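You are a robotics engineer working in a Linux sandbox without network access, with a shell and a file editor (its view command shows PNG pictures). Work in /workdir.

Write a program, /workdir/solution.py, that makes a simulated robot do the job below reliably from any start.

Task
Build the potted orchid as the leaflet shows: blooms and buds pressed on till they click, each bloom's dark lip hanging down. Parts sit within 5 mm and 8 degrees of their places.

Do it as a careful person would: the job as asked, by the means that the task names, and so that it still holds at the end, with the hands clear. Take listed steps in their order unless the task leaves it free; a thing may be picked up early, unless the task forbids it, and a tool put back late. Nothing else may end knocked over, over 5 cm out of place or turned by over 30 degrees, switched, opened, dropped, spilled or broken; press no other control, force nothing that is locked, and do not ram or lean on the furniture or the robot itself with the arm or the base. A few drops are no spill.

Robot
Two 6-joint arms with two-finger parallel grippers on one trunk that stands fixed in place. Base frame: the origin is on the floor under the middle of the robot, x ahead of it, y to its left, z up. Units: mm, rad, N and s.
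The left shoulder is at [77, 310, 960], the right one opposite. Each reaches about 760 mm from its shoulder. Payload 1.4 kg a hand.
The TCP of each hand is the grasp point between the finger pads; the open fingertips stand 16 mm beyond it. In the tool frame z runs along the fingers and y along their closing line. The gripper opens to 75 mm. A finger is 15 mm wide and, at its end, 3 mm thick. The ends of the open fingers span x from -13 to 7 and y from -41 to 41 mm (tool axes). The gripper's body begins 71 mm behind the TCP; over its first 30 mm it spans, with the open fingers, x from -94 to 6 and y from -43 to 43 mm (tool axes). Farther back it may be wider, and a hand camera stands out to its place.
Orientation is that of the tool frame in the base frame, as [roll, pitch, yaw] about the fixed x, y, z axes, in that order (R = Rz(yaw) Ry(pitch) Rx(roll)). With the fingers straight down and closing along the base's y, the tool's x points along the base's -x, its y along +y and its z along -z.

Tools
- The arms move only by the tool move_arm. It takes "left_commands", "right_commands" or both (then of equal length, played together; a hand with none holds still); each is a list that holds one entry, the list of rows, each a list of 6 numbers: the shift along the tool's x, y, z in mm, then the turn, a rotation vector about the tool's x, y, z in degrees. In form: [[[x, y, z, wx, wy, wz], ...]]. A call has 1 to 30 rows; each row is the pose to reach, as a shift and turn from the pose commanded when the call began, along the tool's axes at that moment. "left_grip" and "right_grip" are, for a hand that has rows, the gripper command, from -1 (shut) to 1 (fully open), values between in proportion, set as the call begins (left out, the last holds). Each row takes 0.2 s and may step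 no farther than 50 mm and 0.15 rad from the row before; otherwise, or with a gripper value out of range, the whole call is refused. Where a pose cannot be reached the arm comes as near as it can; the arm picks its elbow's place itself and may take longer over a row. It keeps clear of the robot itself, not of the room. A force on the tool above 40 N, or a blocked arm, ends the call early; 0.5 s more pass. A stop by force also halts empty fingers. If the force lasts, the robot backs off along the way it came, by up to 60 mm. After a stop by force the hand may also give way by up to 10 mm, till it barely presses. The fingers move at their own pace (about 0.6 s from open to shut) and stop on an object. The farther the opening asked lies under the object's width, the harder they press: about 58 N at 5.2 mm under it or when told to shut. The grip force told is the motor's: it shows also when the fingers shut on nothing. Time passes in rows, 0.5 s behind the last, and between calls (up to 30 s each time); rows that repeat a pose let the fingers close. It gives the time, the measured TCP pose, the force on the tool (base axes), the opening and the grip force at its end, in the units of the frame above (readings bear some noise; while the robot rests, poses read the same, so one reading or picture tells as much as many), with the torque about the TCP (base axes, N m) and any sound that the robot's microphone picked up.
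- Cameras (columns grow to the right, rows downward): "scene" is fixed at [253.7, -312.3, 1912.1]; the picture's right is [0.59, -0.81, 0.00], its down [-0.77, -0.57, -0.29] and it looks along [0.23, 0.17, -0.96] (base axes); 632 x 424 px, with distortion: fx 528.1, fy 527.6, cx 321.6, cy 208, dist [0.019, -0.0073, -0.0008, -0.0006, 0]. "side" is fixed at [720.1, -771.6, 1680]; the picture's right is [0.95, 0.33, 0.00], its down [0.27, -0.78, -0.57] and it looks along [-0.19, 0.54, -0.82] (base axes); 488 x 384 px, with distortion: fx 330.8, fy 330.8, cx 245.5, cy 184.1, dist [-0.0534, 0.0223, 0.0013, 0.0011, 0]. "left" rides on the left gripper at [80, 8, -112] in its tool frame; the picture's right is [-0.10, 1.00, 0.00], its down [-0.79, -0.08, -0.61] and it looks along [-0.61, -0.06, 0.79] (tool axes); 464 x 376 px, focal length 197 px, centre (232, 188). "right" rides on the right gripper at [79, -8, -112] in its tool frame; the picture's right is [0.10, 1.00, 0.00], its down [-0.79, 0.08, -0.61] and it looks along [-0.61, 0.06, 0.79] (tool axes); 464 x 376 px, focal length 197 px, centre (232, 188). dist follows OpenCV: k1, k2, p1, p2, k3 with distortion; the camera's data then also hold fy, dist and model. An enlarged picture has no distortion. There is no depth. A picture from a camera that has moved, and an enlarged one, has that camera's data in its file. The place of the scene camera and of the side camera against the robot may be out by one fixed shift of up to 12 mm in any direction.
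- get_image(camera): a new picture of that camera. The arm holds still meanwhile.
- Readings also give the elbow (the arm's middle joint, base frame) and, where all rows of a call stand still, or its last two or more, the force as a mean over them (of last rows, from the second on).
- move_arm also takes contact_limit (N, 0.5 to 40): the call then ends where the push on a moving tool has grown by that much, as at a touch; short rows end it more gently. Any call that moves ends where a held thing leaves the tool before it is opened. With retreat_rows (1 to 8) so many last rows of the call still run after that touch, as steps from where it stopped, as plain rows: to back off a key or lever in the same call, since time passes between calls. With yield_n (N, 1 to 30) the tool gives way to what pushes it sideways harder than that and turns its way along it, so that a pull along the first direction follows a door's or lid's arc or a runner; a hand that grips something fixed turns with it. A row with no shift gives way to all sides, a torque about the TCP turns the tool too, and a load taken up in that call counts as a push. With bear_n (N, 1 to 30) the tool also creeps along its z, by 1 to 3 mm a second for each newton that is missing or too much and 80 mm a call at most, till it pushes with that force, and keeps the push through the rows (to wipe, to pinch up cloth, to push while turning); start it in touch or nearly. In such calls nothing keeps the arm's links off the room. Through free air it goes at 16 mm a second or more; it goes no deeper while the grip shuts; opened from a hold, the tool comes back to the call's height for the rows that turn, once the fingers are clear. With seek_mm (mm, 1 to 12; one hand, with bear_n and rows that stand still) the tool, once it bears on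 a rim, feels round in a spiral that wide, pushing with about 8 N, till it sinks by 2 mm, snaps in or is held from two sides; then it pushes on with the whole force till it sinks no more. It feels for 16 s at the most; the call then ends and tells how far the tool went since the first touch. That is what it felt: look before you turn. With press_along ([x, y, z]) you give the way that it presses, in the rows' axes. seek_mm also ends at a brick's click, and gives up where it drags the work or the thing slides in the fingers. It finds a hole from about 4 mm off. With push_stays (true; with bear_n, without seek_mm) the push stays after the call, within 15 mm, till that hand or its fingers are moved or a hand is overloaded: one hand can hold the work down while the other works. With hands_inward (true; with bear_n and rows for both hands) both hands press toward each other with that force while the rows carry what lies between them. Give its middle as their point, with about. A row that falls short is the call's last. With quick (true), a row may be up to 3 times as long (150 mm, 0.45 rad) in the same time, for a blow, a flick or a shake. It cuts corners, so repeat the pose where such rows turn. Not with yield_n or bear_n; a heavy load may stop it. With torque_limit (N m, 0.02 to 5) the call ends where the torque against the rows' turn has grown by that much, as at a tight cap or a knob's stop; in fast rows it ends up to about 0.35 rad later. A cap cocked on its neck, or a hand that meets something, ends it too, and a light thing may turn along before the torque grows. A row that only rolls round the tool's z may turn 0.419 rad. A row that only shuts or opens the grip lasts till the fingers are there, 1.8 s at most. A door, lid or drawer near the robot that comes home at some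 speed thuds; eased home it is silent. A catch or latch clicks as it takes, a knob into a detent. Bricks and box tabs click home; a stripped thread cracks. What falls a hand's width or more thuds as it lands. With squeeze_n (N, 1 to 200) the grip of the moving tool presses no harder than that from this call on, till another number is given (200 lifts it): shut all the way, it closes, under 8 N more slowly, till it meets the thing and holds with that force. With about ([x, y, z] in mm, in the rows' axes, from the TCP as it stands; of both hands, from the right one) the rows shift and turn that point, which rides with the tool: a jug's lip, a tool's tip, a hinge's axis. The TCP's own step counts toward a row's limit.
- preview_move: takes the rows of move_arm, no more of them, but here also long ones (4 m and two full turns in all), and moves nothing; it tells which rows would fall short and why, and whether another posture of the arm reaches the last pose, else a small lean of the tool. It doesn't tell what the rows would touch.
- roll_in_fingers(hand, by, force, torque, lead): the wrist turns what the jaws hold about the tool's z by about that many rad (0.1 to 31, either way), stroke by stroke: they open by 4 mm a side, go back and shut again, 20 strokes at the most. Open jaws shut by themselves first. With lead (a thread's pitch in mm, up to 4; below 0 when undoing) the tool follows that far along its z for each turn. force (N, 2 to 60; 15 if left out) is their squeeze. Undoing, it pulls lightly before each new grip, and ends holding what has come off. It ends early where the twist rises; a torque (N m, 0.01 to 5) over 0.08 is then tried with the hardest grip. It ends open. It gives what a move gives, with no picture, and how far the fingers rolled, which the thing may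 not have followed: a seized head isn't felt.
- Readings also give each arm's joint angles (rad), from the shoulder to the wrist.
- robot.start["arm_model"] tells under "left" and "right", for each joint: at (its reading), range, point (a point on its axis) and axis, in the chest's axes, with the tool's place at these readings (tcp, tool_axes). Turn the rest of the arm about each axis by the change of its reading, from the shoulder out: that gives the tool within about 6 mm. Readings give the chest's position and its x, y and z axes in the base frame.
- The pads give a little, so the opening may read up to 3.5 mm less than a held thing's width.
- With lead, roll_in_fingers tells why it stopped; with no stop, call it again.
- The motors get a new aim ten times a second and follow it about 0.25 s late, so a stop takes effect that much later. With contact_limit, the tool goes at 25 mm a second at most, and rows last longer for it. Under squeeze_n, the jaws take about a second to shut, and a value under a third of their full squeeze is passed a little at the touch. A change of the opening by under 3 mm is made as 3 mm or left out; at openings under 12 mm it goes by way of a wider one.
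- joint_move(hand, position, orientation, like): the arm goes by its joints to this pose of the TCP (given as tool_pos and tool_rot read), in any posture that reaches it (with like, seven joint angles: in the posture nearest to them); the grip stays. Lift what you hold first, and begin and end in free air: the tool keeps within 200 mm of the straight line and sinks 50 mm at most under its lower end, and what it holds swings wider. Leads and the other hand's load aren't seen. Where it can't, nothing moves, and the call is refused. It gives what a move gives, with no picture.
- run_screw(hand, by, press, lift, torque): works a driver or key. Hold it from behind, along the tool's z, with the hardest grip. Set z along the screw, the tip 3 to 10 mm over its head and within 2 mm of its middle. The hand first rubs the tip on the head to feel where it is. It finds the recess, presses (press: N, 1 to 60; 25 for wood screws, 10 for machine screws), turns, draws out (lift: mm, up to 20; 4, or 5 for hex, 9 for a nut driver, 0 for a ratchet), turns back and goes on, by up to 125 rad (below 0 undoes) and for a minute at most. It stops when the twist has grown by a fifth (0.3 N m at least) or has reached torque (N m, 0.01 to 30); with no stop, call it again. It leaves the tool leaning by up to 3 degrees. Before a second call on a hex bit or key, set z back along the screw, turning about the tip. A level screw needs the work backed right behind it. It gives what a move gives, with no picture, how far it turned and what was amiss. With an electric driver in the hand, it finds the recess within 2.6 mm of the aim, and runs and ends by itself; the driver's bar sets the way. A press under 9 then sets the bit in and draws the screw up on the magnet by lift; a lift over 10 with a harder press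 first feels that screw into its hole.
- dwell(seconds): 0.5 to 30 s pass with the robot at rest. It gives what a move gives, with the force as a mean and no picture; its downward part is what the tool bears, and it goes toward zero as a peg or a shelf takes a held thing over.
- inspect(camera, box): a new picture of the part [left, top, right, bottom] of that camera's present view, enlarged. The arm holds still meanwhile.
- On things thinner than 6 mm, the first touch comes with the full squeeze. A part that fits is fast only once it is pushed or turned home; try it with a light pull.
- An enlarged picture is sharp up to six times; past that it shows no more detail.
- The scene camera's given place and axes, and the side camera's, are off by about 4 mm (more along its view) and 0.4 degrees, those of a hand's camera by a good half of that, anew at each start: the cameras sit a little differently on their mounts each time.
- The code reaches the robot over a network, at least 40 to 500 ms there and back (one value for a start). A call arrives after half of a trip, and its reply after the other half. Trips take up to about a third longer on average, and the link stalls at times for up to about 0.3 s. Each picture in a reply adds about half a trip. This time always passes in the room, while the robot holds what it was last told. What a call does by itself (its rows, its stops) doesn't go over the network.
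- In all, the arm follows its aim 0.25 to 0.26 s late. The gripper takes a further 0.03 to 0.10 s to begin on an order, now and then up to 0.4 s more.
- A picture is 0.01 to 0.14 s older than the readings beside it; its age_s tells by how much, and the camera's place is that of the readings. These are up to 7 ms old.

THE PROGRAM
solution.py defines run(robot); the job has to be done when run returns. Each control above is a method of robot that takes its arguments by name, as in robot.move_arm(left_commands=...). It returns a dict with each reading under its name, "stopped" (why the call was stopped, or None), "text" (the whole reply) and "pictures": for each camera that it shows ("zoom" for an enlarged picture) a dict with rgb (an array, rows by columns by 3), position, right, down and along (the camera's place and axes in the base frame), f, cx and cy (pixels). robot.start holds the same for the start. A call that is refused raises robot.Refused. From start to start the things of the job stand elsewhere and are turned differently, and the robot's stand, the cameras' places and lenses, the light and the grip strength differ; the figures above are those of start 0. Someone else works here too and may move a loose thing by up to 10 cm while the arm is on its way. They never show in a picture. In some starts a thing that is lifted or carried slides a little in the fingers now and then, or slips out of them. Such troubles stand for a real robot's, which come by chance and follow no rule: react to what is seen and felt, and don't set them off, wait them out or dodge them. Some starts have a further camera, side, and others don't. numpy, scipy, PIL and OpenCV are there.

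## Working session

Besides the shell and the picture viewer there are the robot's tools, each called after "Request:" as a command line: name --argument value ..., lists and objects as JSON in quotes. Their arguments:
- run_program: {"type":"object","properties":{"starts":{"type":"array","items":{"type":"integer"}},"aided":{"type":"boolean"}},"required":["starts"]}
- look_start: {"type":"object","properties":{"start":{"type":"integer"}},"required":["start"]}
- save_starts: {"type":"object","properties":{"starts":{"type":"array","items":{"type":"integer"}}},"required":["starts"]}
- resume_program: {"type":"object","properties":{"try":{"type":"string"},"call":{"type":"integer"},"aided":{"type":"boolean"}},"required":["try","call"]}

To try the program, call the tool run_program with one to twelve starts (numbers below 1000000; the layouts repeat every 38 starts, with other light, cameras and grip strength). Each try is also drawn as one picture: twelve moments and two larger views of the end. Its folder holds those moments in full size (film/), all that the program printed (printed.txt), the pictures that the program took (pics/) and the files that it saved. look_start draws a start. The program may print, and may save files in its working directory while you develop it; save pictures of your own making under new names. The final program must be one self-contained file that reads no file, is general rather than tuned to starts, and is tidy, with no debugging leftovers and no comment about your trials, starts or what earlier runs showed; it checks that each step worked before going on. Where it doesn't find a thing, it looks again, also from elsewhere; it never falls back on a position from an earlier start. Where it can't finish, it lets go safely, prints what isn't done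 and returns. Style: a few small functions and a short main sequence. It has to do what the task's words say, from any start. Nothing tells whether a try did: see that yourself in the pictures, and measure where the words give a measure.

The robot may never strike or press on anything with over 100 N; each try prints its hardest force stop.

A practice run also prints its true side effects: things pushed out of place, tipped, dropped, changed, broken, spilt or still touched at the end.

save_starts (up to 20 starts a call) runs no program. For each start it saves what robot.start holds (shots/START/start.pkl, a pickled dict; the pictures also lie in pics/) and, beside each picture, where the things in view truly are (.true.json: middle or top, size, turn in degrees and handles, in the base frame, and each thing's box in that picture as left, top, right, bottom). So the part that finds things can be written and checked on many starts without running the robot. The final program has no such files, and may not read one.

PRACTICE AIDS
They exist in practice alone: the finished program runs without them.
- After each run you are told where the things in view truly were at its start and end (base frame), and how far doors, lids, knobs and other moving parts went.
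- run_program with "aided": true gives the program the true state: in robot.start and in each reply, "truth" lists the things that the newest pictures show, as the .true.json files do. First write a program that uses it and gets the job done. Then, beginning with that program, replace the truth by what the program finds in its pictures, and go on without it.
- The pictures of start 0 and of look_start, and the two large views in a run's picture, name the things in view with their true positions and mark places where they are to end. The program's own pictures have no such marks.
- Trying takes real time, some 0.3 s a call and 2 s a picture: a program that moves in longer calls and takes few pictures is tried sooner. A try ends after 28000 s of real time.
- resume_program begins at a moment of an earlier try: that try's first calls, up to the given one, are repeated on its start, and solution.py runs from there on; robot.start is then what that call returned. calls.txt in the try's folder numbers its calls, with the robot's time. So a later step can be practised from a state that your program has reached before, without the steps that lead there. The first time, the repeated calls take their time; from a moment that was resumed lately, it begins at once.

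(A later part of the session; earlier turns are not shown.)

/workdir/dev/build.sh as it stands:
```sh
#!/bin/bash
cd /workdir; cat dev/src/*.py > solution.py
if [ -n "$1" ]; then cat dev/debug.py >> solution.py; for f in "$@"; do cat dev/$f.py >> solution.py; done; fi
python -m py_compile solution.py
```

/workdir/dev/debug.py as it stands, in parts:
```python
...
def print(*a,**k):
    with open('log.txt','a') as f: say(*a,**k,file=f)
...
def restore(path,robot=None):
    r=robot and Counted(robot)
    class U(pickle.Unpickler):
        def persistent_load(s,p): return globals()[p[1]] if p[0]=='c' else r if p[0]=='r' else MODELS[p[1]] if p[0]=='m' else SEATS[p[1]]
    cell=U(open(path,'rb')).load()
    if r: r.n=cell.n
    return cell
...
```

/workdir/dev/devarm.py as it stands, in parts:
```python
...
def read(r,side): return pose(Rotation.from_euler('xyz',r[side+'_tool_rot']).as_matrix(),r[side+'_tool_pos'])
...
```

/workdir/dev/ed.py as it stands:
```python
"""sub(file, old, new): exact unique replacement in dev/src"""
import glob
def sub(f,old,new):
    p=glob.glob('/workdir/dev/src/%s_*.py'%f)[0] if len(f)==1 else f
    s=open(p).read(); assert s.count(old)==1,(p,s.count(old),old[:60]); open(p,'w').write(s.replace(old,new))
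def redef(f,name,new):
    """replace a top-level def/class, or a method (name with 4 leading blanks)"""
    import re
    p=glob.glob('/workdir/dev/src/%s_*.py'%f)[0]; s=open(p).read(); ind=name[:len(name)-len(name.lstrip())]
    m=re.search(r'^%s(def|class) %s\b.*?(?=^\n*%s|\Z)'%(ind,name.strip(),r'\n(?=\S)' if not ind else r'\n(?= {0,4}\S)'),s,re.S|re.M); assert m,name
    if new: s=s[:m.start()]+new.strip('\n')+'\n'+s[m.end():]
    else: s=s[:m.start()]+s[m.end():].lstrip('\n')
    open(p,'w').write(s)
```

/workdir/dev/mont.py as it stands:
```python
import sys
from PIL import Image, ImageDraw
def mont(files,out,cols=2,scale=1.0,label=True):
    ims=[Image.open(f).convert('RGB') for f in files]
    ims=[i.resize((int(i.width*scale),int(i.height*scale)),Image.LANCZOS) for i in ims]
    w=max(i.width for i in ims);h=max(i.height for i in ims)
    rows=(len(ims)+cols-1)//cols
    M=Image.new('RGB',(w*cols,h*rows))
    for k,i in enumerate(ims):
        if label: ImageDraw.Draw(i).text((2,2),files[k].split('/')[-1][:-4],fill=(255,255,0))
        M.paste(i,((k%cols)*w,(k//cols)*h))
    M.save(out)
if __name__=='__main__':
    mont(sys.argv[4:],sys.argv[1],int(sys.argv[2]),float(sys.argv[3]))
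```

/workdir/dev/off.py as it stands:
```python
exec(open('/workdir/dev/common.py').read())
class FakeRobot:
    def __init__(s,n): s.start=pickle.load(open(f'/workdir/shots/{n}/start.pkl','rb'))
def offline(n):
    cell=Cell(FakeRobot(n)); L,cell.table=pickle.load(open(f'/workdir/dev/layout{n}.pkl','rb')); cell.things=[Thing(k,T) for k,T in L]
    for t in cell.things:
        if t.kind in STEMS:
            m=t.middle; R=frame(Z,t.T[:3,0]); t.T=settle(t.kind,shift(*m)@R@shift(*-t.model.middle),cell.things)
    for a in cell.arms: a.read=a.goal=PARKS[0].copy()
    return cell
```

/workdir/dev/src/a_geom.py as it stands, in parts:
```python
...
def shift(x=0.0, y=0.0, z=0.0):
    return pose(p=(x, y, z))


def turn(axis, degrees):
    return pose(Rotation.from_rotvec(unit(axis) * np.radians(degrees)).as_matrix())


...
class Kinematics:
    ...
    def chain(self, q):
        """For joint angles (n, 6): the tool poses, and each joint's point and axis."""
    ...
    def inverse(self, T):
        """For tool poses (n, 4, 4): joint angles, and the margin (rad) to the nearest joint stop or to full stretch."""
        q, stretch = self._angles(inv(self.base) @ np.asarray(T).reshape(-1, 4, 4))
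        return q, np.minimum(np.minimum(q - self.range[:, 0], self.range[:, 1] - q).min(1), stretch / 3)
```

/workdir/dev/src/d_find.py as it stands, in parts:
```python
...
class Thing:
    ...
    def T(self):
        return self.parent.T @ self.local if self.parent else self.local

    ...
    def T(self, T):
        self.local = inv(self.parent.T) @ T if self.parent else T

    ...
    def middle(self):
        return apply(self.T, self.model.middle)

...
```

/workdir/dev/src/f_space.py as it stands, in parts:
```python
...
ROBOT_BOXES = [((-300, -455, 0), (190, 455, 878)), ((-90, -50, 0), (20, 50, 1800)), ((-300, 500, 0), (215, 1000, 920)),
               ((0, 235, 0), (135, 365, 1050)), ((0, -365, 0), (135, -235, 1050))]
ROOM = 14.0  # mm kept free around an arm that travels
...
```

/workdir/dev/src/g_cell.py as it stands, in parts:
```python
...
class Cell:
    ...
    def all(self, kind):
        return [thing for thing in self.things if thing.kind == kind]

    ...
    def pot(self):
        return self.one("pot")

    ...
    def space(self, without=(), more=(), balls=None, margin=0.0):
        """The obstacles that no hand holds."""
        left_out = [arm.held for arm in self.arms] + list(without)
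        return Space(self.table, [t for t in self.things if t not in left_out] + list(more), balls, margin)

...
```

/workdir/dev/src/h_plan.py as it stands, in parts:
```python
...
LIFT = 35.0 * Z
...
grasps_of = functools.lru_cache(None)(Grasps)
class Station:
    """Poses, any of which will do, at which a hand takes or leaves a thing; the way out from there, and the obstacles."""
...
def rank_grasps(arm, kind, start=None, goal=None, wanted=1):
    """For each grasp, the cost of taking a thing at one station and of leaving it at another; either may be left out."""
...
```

```bash
cd /workdir; grep -n "^\[28[89]\|^\[29\|^\[30[0-3]\|^ *\[28[89]\|^ *\[29\|^ *\[30[0-3]" runs/037_start9/log.txt | cut -c1-250; ls runs/037_start9 | head -100 | tr '\n' ' '
```

```text
179:  [288|615] locate True pot 0.88 [-0.3 -1.4 -0.3 -0.1  0.1 -0.3] short leaf 0.49 [-0.3 -1.7 -0.7  0.4  3.5 -0.9]
180:  [288|615]    offset 0.2 1.2 2.3deg [-0.1 -0.2  1.2  0.   2.3  0. ]
181:  [288|615] -> [1.2,2.3] cpu 0.1
183:[288|615] build_step #3 short leaf
184: [288|615] move_aside short leaf@[ 215 -118  749] S[ 450. -136.  790.]
185:  [288|615] find_stopover short leaf@[ 215 -118  749] S[ 450. -136.  790.]
186:   [288|615] -> S[428. -51. 742.] cpu 1.4
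187:  [288|615] examine left short leaf@[ 215 -118  749] T[ 219. -101.  776.]
188:   [294|638] locate True short leaf 0.91 [-5.2  6.7  3.5  0.4  0.4 -0.3]
189:  [294|638] grasp left short leaf@[ 209 -120  754] 2018
190:   [297|645] approach left  miss [0.2 1.1 0.1] 0.3deg F [-1.0, 1.7, 2.7]
191:   [298|647] enter left  miss [-0.   0.6  1.2] 0.3deg F [1.0, 1.4, 3.4]
192:   [300|650] shut left 35 N width 5.0
193:  [301] TXT heard: thud, thud, thud, thud
194:   [302|653] TROUBLE the fingers missed a short leaf
196:[302|653] free_hands
197:[302|653] search
c_build_step00.pkl c_build_step01.pkl c_build_step02.pkl c_build_step03.pkl c_build_step04.pkl c_build_step05.pkl c_build_step06.pkl c_build_step07.pkl c_calibrate.pkl c_end.pkl c_make_room.pkl c_place_pot.pkl c_prepare.pkl calls.txt f0069.jpg f0073.jpg f0081.jpg f0083.jpg f0085.jpg f0087.jpg f0089.jpg f0094.jpg f0101.jpg f0109.jpg f0111.jpg f0115.jpg f0126.jpg f0129.jpg f0131.jpg f0168.jpg f0176.jpg f0179.jpg f0183.jpg f0193.jpg f0200.jpg f0203.jpg f0206.jpg f0209.jpg f0212.jpg f0216.jpg f0221.jpg f0225.jpg f0233.jpg f0235.jpg f0239.jpg f0248.jpg f0252.jpg f0256.jpg f0259.jpg f0262.jpg f0265.jpg f0269.jpg f0272.jpg f0275.jpg f0279.jpg f0283.jpg f0288.jpg f0294.jpg f0337.jpg f0346.jpg f0352.jpg f0357.jpg f0360.jpg f0364.jpg f0368.jpg f0373.jpg f0378.jpg f0386.jpg f0394.jpg f0397.jpg f0400.jpg f0403.jpg f0406.jpg f0409.jpg f0412.jpg f0419.jpg f0421.jpg f0423.jpg f0426.jpg f0462.jpg f0470.jpg f0475.jpg f0479.jpg f0484.jpg f0487.jpg f0490.jpg f0493.jpg f0496.jpg f0499.jpg f0502.jpg f0505.jpg f0508.jpg f0515.jpg f0522.jpg f0529.jpg f0534.jpg f0542.jpg f0543.jpg f0546.jpg film 
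```

```bash
cd /workdir; ls runs/037_start9/pics | sed -n '1,400p' | grep -n "29[0-9]\|30[0-9]\|31[0-9]" | head -30 | tr '\n' ' '; python dev/mont.py /tmp/m.png 2 1.0 runs/037_start9/f0294.jpg runs/037_start9/f0419.jpg runs/037_start9/f0412.jpg  runs/037_start9/f0423.jpg
```

```text
211:290_zoom.json 212:290_zoom.png 213:291_zoom.json 214:291_zoom.png 215:294_zoom.json 216:294_zoom.png 217:295_zoom.json 218:295_zoom.png 219:297_zoom.json 220:297_zoom.png 221:298_zoom.json 222:298_zoom.png 223:300_zoom.json 224:300_zoom.png 225:301_zoom.json 226:301_zoom.png 227:303_zoom.json 228:303_zoom.png 229:304_zoom.json 230:304_zoom.png 231:307_zoom.json 232:307_zoom.png 233:308_zoom.json 234:308_zoom.png 235:311_zoom.json 236:311_zoom.png 237:312_zoom.json 238:312_zoom.png 239:314_zoom.json 240:314_zoom.png 
```

View /tmp/m.png

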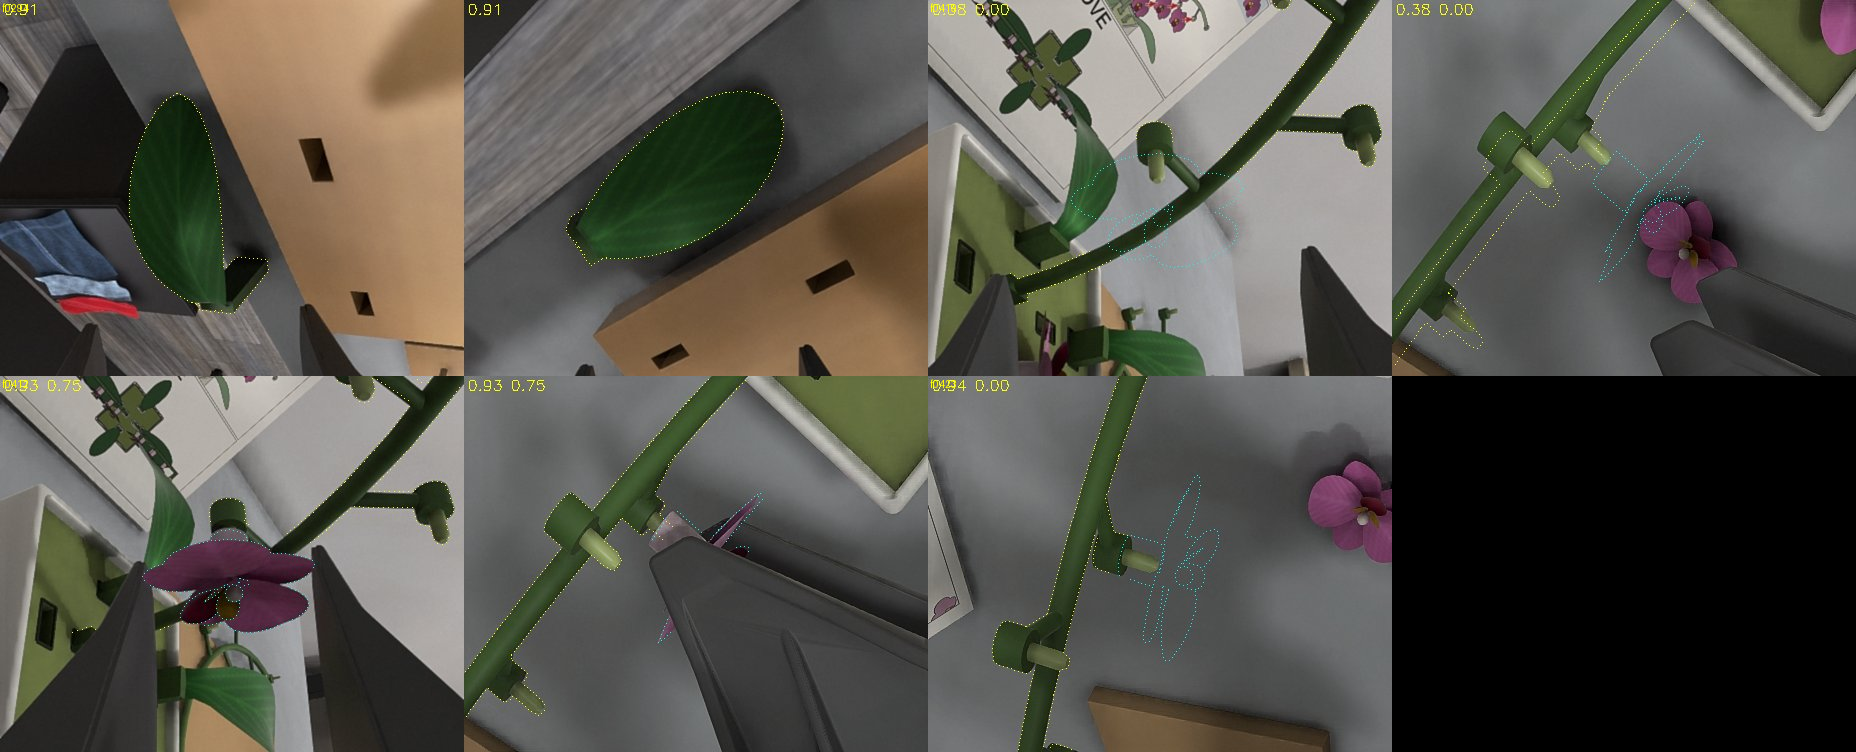

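```bash
cd /workdir; cat dev/debug.py | head -120; cat dev/hook.py | head -80
```

```text
# ================= dev only
import pickle,time,json,os,traceback
from PIL import Image
np.set_printoptions(precision=2,suppress=True,linewidth=200)
say=print
def print(*a,**k):
    with open('log.txt','a') as f: say(*a,**k,file=f)
class Counted:
    def __init__(s,robot,n=0): s.r=robot; s.n=n; s.start=robot.start; s.Refused=robot.Refused; s.truth=robot.start.get('truth'); s.last=robot.start; s.pics=0; R[0]=s
    def __getattr__(s,name):
        def f(**k):
            r=getattr(s.r,name)(**k); s.n+=1; s.last=r if 't' in r and name!='inspect' else s.last; s.pics+=name=='inspect'
            if r.get('truth') and r['pictures']: s.truth=r['truth']
            for line in r['text'].split('\n'):
                if name!='inspect' and not line.startswith(('t:','left_','right_','chest')) and 'joints allow' not in line and line.strip(): print('  [%d] TXT'%s.n,line[:200])
            return r
        return f
R=[None]
class _P(pickle.Pickler):
    def persistent_id(s,o):
        if isinstance(o,type) and globals().get(o.__name__) is o and not o.__module__.startswith(('scipy','numpy','PIL')): return ('c',o.__name__)
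        if isinstance(o,Counted): return ('r',0)
        if isinstance(o,Model):
            for k,m in MODELS.items():
                if m is o: return ('m',k)
        if isinstance(o,Seat): return ('s',SEATS.index(o))
def checkpoint(cell,name,extra=None):
    cell.extra=extra; cell.n=cell.robot.n; lenses=cell.lenses
    cell.lenses={k:dict(v,rgb=np.zeros((*v['rgb'].shape[:2],0),np.uint8)) for k,v in lenses.items()}
    with open(name+'.pkl','wb') as f: _P(f).dump(cell)
    cell.lenses=lenses
    print('CHECKPOINT',name,'call',cell.n,'t',round(cell.robot.last['t']),'pics',cell.robot.pics,'cpu',round(time.process_time()),'real',round(time.time()-T00))
T00=time.time()
def restore(path,robot=None):
    r=robot and Counted(robot)
    class U(pickle.Unpickler):
        def persistent_load(s,p): return globals()[p[1]] if p[0]=='c' else r if p[0]=='r' else MODELS[p[1]] if p[0]=='m' else SEATS[p[1]]
    cell=U(open(path,'rb')).load()
    if r: r.n=cell.n
    return cell
def overlay(estimates,j):
    view=estimates[0].views[j]; img=np.clip(view.rgb*150,0,255).astype(np.uint8).copy()
    for e,col in zip(estimates,((255,255,0),(0,255,255),(255,0,0))):
        a,n,c=outline(e.views[j],e.model,e.T,4)
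        for x,y in np.round(e.views[j].project(apply(e.T,a))).astype(int):
            if 0<=x<img.shape[1] and 0<=y<img.shape[0]: img[y,x]=col
    cv2.putText(img,' '.join('%.2f'%e.share for e in estimates),(3,14),0,0.5,(255,255,0),1)
    return img
def save_fit(estimates,name):
    ims=[overlay(estimates,j) for j in range(len(estimates[0].views))]; h=max(i.shape[0] for i in ims)
    Image.fromarray(np.concatenate([np.pad(i,((0,h-i.shape[0]),(0,0),(0,0))) for i in ims],1)).save(name+'.jpg',quality=85)
def rel(A,B): return twist(inv(A)@B)*[1,1,1,57.3,57.3,57.3]
def snap(cell,arm,point,radius,name):
    v=cell.photo(arm,point,radius); Image.fromarray(np.clip(v.rgb*150,0,255).astype(np.uint8)).save(name+'.jpg',quality=88); return v


DEPTH=[0]
def brief(a):
    if isinstance(a,Arm): return a.side
    if isinstance(a,Thing): return '%s@%s'%(a.kind,a.middle.round().astype(int))
    if isinstance(a,Seat): return '#%d %s'%(SEATS.index(a),a.kind)
    if isinstance(a,(list,tuple)) and len(a)<4: return '['+','.join(filter(None,map(brief,a)))+']'
    if isinstance(a,(str,int,bool,np.integer,np.bool_)): return str(a)
    if isinstance(a,float): return '%.1f'%a
    if isinstance(a,np.ndarray) and a.shape==(4,4): return 'T%s'%a[:3,3].round()
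    if isinstance(a,Station): return 'S%s'%a.poses[0,:3,3].round()
    return ''
def note(*a): print(' '*DEPTH[0]+'[%d|%d]'%(R[0].n,R[0].last['t']),*a)
def traced(name,result=False):
    f=globals()[name]
    @functools.wraps(f)
    def g(*a,**k):
        note(name,*filter(None,map(brief,a))); DEPTH[0]+=1; c=time.process_time()
        try:
            r=f(*a,**k)
            if result: note('->',brief(r),'cpu %.1f'%(time.process_time()-c))
            return r
        except Trouble as e:
            if not getattr(e,'told',0): note('TROUBLE',e); e.told=1
            raise
        finally: DEPTH[0]-=1
    globals()[name]=g
for _n in 'calibrate place_pot make_room build_step review free_hands search sweep examine grasp check_hold lay_down move_aside drag_pot put_in regrip release hand_over ease_off'.split(): traced(_n)
for _n in 'choose_pot_place find_stopover find_meeting find_spare_place pinch check_seat watch'.split(): traced(_n,True)
_refine=refine; LAST=[None]
def refine(estimates):
    LAST[0]=_refine(estimates); return LAST[0]
_locate=locate
def locate(cell,things,views):
    before=[t.T for t in things]; name='f%04d'%R[0].n
    if KEEP:
        with open(name+'.pk','wb') as f: _P(f).dump(([(t.kind,t.T,brief(t.parent)) for t in cell.things],[cell.things.index(t) for t in things],[(np.clip(v.rgb*120,0,255).astype(np.uint8),v.f,v.centre,v.camera,v.depth.astype(np.float16),v.doubt) for v in views],[(a.T,a.width) for a in cell.arms]))
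    ok=_locate(cell,things,views); es=cell.estimates(things,views)
    last=LAST[0] if len(LAST[0])==len(things) and ok and np.allclose(LAST[0][0].T,things[0].T) else fit(es,(3,))
    save_fit(last,name)
    note('locate',ok,*['%s %.2f %s'%(t.kind,e.share,rel(b,t.T).round(1)) for t,e,b in zip(things,last,before)])
    return ok
KEEP=False
_offset=Seat.offset
def _off(s,thing,base):
    r=_offset(s,thing,base); note('   offset %.1f %.1f %.1fdeg'%r,rel(base.T@s.T,thing.T).round(1)); return r
Seat.offset=_off
_grip=Arm.grip
def _g(s,width,force=200):
    _grip(s,width,force)
    if not width: note('shut',s.side,force,'N width',s.width)
Arm.grip=_g
def _moved(name):
    f=getattr(Arm,name)
    def g(s,T,*a,**k):
        f(s,T,*a,**k); note(name,s.side,a[2:3] if name=='wiggle' else '','miss',(s.T[:3,3]-T[:3,3]).round(1),'%.1fdeg'%gap(s.T,T)[1],'F',R[0].last[s.side+'_contact_force'])
    setattr(Arm,name,g)
for _n in 'approach wiggle enter'.split(): _moved(_n)
_take=Arm.take
def _t(s,thing):
    _take(s,thing); note('take',s.side,thing.kind,'tcp in thing',inv(thing.local)[:3,3].round(1),'z',inv(thing.local)[:3,2],'y',inv(thing.local)[:3,1],'tilt %.0f'%angle(s.T[:3,2],-Z))
Arm.take=_t
_attempt=attempt
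def attempt(cell,step,*details,**k):
    CELL[0]=cell; checkpoint(cell,'c_'+step.__name__+''.join('%02d'%SEATS.index(d) for d in details)+'b'*os.path.exists('c_review.pkl'))
    return _attempt(cell,step,*details,**k)
CELL=[None]
def guarded(f,*a):
    try: f(*a)
    except Exception: print(traceback.format_exc()); say(traceback.format_exc()[-600:])
    say('done',len(CELL[0].done),'troubles',LIMIT['seen'],'calls',R[0].n,'t',R[0].last['t'],'pics',R[0].pics,'cpu',round(time.process_time()),'real',round(time.time()-T00))
_run=run
def run(robot): guarded(_run,Counted(robot))
LIMIT=dict(troubles=10,real=4500,seen=0)
_recover=free_hands
def free_hands(cell):
    LIMIT['seen']+=1
    if LIMIT['seen']>LIMIT['troubles']: checkpoint(cell,'c_end'); raise RuntimeError('too many troubles')
    _recover(cell)
```

```bash
cd /workdir; cat > /tmp/t2.py <<'E'
exec(open('/workdir/dev/off.py').read())
g=grasps_of('short leaf'); k=2018
print(g.T[k].round(2), g.width[k], g.cost[k], g.opening[k])
E
python /tmp/t2.py; sed -n '285,303p' runs/037_start9/calls.txt | cut -c1-200; python - <<'E'
import json,glob
for f in sorted(glob.glob('/workdir/runs/037_start9/pics/*.json'))[140:156]:
    print(f.split('/')[-1], end=' ')
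E
```

```text
[[ 0.99 -0.07 -0.1  40.28]
 [-0.01 -0.88  0.48 -5.53]
 [-0.12 -0.48 -0.87 62.84]
 [ 0.    0.    0.    1.  ]] 29.703719304138332 4.0 44.70371930413833
285 613.1 s move_arm
286 615.2 s move_arm
287 615.3 s inspect
288 615.4 s inspect
289 623.3 s move_arm
290 628.7 s move_arm
291 634.1 s move_arm
292 634.1 s inspect
293 638.5 s move_arm
294 638.6 s inspect
295 639.5 s move_arm
296 642.9 s move_arm
297 645.4 s move_arm
298 647.4 s move_arm
299 649.8 s move_arm
300 650.6 s move_arm
301 651.5 s move_arm
302 653.7 s move_arm
303 660.1 s move_arm
359_zoom.json 360_zoom.json 361_zoom.json 362_zoom.json 363_zoom.json 364_zoom.json 365_zoom.json 366_zoom.json 367_zoom.json 368_zoom.json 369_zoom.json 370_zoom.json 371_zoom.json 372_zoom.json 373_zoom.json 374_zoom.json 
```

```bash
cd /workdir; python - <<'E'
import sys; sys.path.insert(0,'dev')
from ed import *
sub('f','((0, 235, 0), (135, 365, 1050)), ((0, -365, 0), (135, -235, 1050))','((0, 240, 0), (125, 360, 1010)), ((0, -360, 0), (125, -240, 1010))')
E
dev/build.sh hook; cat dev/common.py; cat > /tmp/t3.py <<'E'
exec(open('/workdir/dev/common.py').read())
cell=restore('/workdir/runs/037_start9/c_build_step03.pkl')
print(cell.table)
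for t in cell.things: print(t.kind,t.middle.round(), t.loose)
t=[t for t in cell.all('short leaf') if t.loose][0]; print(t.T.round(2))
g=grasps_of(t.kind); start=Station(t.T,LIFT,cell.space(without=[t]))
for arm in cell.arms:
    c=rank_grasps(arm,t.kind,start,wanted=300)
    for k in np.argsort(c)[:8]: print(arm.side,k,c[k].round(2),g.cost[k].round(2),g.width[k].round(1),g.T[k][:3,3].round(),g.T[k][:3,2].round(2))
    print(np.isfinite(c).sum())
E
python /tmp/t3.py
```

```text
import glob,pickle,json,sys,time
for f in sorted(glob.glob('/workdir/dev/src/*.py')): exec(compile(open(f).read(),f,'exec'))
exec(open('/workdir/dev/debug.py').read()); print=say
from PIL import Image
np.set_printoptions(precision=2,suppress=True,linewidth=200)
def loadpic(path):
    p=json.load(open(path[:-4]+'.json')); p['rgb']=np.array(Image.open(path).convert('RGB')); return p
def draw(view,model,T,img=None,col=(255,255,0),up=1):
    if img is None: img=np.clip(view.rgb*170,0,255).astype(np.uint8).copy(); img=cv2.resize(img,None,fx=up,fy=up,interpolation=cv2.INTER_CUBIC)
    a,n,c=outline(view,model,T,3)
    if len(a):
      for p in view.project(apply(T,a)):
        x,y=np.round((p+.5)*up-.5).astype(int)
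        if 0<=x<img.shape[1] and 0<=y<img.shape[0]: img[y,x]=col
    return img
def sheet(imgs,out,cols=4,scale=1):
    if scale!=1: imgs=[cv2.resize(i,None,fx=scale,fy=scale,interpolation=cv2.INTER_AREA) for i in imgs]
    h=max(i.shape[0] for i in imgs);w=max(i.shape[1] for i in imgs); rows=(len(imgs)+cols-1)//cols
    M=np.zeros((h*rows,w*cols,3),np.uint8)
    for k,i in enumerate(imgs): M[(k//cols)*h:(k//cols)*h+i.shape[0],(k%cols)*w:(k%cols)*w+i.shape[1]]=i
    Image.fromarray(M).save(out)
def label(img,t):
    cv2.putText(img,str(t),(3,14),cv2.FONT_HERSHEY_SIMPLEX,0.5,(255,255,0),1); return img
def greywhite(rgb):
    x=rgb.reshape(-1,3).astype(float); s=x.sum(1); k=(s>np.percentile(s,50))&((x.max(1)-x.min(1))<0.25*x.max(1))
    return np.median(x[k],0) if k.sum()>50 else np.full(3,130.)
def bundle(make,params,obs,sig,rounds=(6,4,3,3),spreads=None,verbose=True):
    """obs: list of dict(views=[...],T=pose,spread=info,prior=pose). Refines shape params and the poses."""
    params=np.array(params,float); p0=params.copy(); n=len(params)
    for reach in rounds:
        cache={}
        def shape(arg):
            if arg not in cache:
                mk=make if arg is None else lambda p:make(p,arg)
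                m=mk(params); cache[arg]=m,np.stack([(mk(params+np.eye(n)[k]*1e-3).vertices-m.vertices)/1e-3 for k in range(n)],-1)
            return cache[arg]
        H=np.diag(np.asarray(sig,float)**-2.0*np.ones(n)); g=H@(p0-params); R=[]
        for o in obs:
            m,dV=shape(o.get('arg'))
            o['T'],o['share'],_=fit(m,o['T'],o['views'],o['spread'],(reach,reach),o.get('prior'))
            T=o['T']; A=np.zeros((6+n,6+n)); A[:6,:6]=o['spread']; bb=np.zeros(6+n)
            if o.get('prior') is not None: bb[:6]=o['spread']@twist(inv(T)@o['prior'])
            for view in o['views']:
                a,b,t,normal,colour=outline(view,m,T,3.0)
                if len(a)<8: continue
                local=m.vertices[a]+(m.vertices[b]-m.vertices[a])*t[:,None]
                miss,clear=find_edges(view,view.project(apply(T,local)),normal,colour,reach)
                M=inv(view.camera)@T; c=apply(M,local)
                slope=(np.c_[normal,-np.sum(normal*c[:,:2],1)/c[:,2]]*(view.f/c[:,2:]))@M[:3,:3]
                d=dV[a]+(dV[b]-dV[a])*t[:,None,None]
                Jm=np.c_[slope,np.cross(local,slope),np.einsum('nc,nck->nk',slope,d)]
                w=(clear>0.3)/(1+(miss/max(reach/2.5,1))**2)**2*0.25
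                A+=Jm.T@(Jm*w[:,None]); bb+=Jm.T@(miss*w); R.append(np.abs(miss[clear>0.3]))
            S=A[6:,:6]@np.linalg.inv(A[:6,:6]); H+=A[6:,6:]-S@A[:6,6:]; g+=bb[6:]-S@bb[:6]
        params+=np.linalg.solve(H,g)
        if verbose: print('reach',reach,'median miss px',np.median(np.concatenate(R)).round(3),'share',np.mean([o['share'] for o in obs]).round(3))
    return params,np.sqrt(np.diag(np.linalg.inv(H)))
[[ 195.98 -641.99]
 [ 875.98  538.01]]
leaflet [738. -41. 868.] False
pad [480. 299. 745.] False
board [ 321. -337.  744.] False
board [302. 225. 744.] False
pad [ 531. -362.  745.] False
rack [281. -51. 749.] False
pot [ 478. -135.  776.] False
bloom [263. 258. 758.] True
bloom [255. 186. 758.] True
bloom [247. 120. 750.] True
bloom [ 320. -222.  758.] True
bloom [ 262. -353.  750.] True
bloom [336. 263. 758.] True
bloom [ 395. -149.  750.] True
bloom [ 227. -291.  750.] True
bloom [ 433. -541.  750.] True
bloom [438.  22. 750.] True
tall spike [461. 268. 759.] True
short spike [ 542. -376.  759.] True
long leaf [ 481. -225.  815.] False
long leaf [ 372. -542.  749.] True
short leaf [ 215. -118.  749.] True
short leaf [ 544. -132.  815.] False
bud [280. 404. 747.] True
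bud [ 239. -425.  747.] True
[[   0.04   -1.      0.02  213.37]
 [   0.89    0.04    0.45 -162.51]
 [  -0.45    0.      0.89  741.68]
 [   0.      0.      0.      1.  ]]
left 2019 3.7 3.7 29.7 [40. -3. 59.] [-0.1   0.48 -0.87]
left 2017 3.7 3.7 29.7 [39. -3. 59.] [ 0.    0.48 -0.88]
left 2023 3.7 3.7 29.7 [41. -3. 59.] [-0.31  0.47 -0.83]
left 2021 3.7 3.7 29.7 [41. -3. 59.] [-0.21  0.48 -0.85]
left 2193 3.74 3.7 29.7 [38. -3. 59.] [ 0.1   0.47 -0.88]
left 2016 4.0 4.0 29.7 [39. -5. 63.] [ 0.    0.48 -0.88]
left 2018 4.0 4.0 29.7 [40. -6. 63.] [-0.1   0.48 -0.87]
left 2192 4.0 4.0 29.7 [38. -5. 63.] [ 0.1   0.47 -0.88]
11
right 2083 3.7 3.7 29.7 [37. -3. 58.] [ 0.67  0.31 -0.67]
right 2087 3.7 3.7 29.7 [38. -3. 58.] [ 0.59  0.35 -0.73]
right 2095 3.7 3.7 29.7 [39. -3. 59.] [ 0.41  0.41 -0.82]
right 2091 3.7 3.7 29.7 [38. -3. 59.] [ 0.5   0.38 -0.78]
right 2099 3.74 3.7 29.7 [40. -3. 59.] [ 0.31  0.44 -0.85]
right 2079 3.75 3.7 29.7 [36. -3. 58.] [ 0.74  0.27 -0.61]
right 2103 3.88 3.7 29.7 [41. -3. 59.] [ 0.21  0.46 -0.87]
right 2086 4.0 4.0 29.7 [35. -5. 62.] [ 0.59  0.35 -0.73]
16
```

View /workdir/shots/9/pics/000_scene.png

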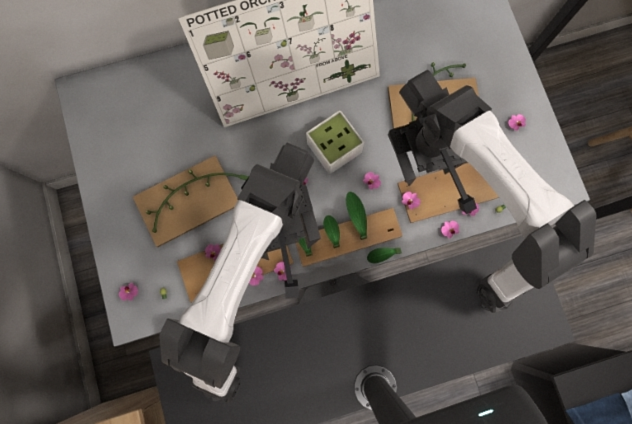

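```bash
cd /workdir; cat > /tmp/t4.py <<'E'
exec(open('/workdir/dev/common.py').read())
for f in sorted(glob.glob('/workdir/runs/03[0-7]_start*/c_make_room.pkl'))[-12:]:
    try: cell=restore(f)
    except Exception as e: print(f,e); continue
    out=[]
    for arm in cell.arms:
        s=1 if arm.side=='left' else -1
        P=np.array([shift(230,s*y,770)@turn(Z,-s*yaw)@turn(Y,180) for y,yaw in ((0,60),(150,40),(300,0),(430,-30))])
        q,m=arm.kin.inverse(P)
        d=arm.nominal.chain(q-arm.offsets)[0][:,:3,3]-P[:,:3,3]
        out.append(' '.join('%3.0f/%3.0f'%(a[0],a[2]) for a in d))
    print(f.split('/')[-2],' | '.join(out), cell.pot.T[:3,3].round())
E
python /tmp/t4.py; sed -n '/^FINGER/,/^$/p' dev/src/b_models.py | head -20; grep -n "^PEG_TIP\|^COLLAR\|COLLAR.*=\|^PEGS\|^RESTS\|^LAID" -A2 dev/src/*.py | cut -c1-260 | head -30
```

```text
032_start3   2/  1   5/ -0   8/ -1   7/ -1 |   6/  0   5/  0   6/  0   7/  0 [506. -95. 740.]
032_start6 -10/  1  -8/ -0  -4/ -1  -4/ -1 | -12/ -0  -8/ -1  -3/ -2  -6/ -2 [497. -48. 741.]
032_start7  -8/ -0  -5/ -2  -2/ -3  -7/ -2 |  -7/  1  -3/ -0  -1/ -1  -2/ -1 [503. -87. 740.]
037_start9  -2/  1   4/ -1  11/ -2   6/ -0 |   7/  1   6/ -0   4/ -1   5/ -1 [ 482. -132.  740.]
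FINGER = np.array([  # z, x from, x to, inner face, thickness at the edge, thickness at the rib
    (16, -2.27, 4.33, -0.06, 0.01, 0.25), (14.5, -4.79, 6.62, -0.02, 1.63, 2.86), (0, -17.73, 6.36, 0.02, 3.3, 5.61),
    (-12, -28.42, 6.53, 0.76, 3.58, 6.93), (-28, -42.91, 6.66, 0.91, 8.04, 13.38), (-42, -62.45, 6.68, 1.81, 10.33, 18.33),
    (-52, -88.5, 6.87, 2.32, 10.16, 21.45), (-58, -94, 7, 2, 12, 29), (-71, -94, 7, 2, 12, 29)])
PALM = Model([(box([-94, 10], [-52, 52], [-110, -66]), None)])

dev/src/b_models.py:170:SOIL, COLLAR, PEG_TIP = 75.0, 4.2, 13.0
dev/src/b_models.py-171-STEMS = {"tall spike": stem_line(42.98, 277.25, [-1.851, 2.127, -2.308, 0.076]),
dev/src/b_models.py-172-         "short spike": stem_line(42.51, 244.48, [1.804, -2.034, 2.244, -0.04])}
dev/src/b_models.py:173:PEGS = {"tall spike": [(-38.56, 114.23, 45), (-17.52, 163.92, 62), (-71.62, 157.88, 81), (-68.49, 211.59, 98),
dev/src/b_models.py-174-                       (-114.44, 184.11, 115), (-138.1, 233.82, 133), (-177.3, 207.05, 0)],
dev/src/b_models.py-175-        "short spike": [(42.12, 109.62, 50), (25.03, 160.72, 70), (77.72, 148.42, 90), (83.5, 201.95, 110),
--
dev/src/d_find.py:9:RESTS = {  # the ways in which a thing can lie: which of its own directions is up
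dev/src/d_find.py-10-    "long leaf": leaning(3, 10, 18, 28) + [(0, 0.98, 0.18), (0, -0.98, 0.18), (0.21, 0, -0.98)],
dev/src/d_find.py-11-    "short leaf": leaning(3, 12, 27, 42) + [(0.08, 0.99, 0.13), (0.08, -0.99, 0.13), (0.55, 0, -0.83)],
--
dev/src/d_find.py:14:LAID = {"long leaf": leaning(18)[0], "short leaf": leaning(27)[0], **{kind: RESTS[kind][0] for kind in ("bloom", "bud", *STEMS)}}
dev/src/d_find.py-15-COUNTS = {"pot": 1, "rack": 1, "board": 2, "pad": 2, "bloom": 11, "bud": 2, "long leaf": 2, "short leaf": 2, "tall spike": 1, "short spike": 1}
dev/src/d_find.py-16-SEARCH = {  # for each colour: the least area of a patch (mm2), pixels per mm and step (degrees) of the search
```

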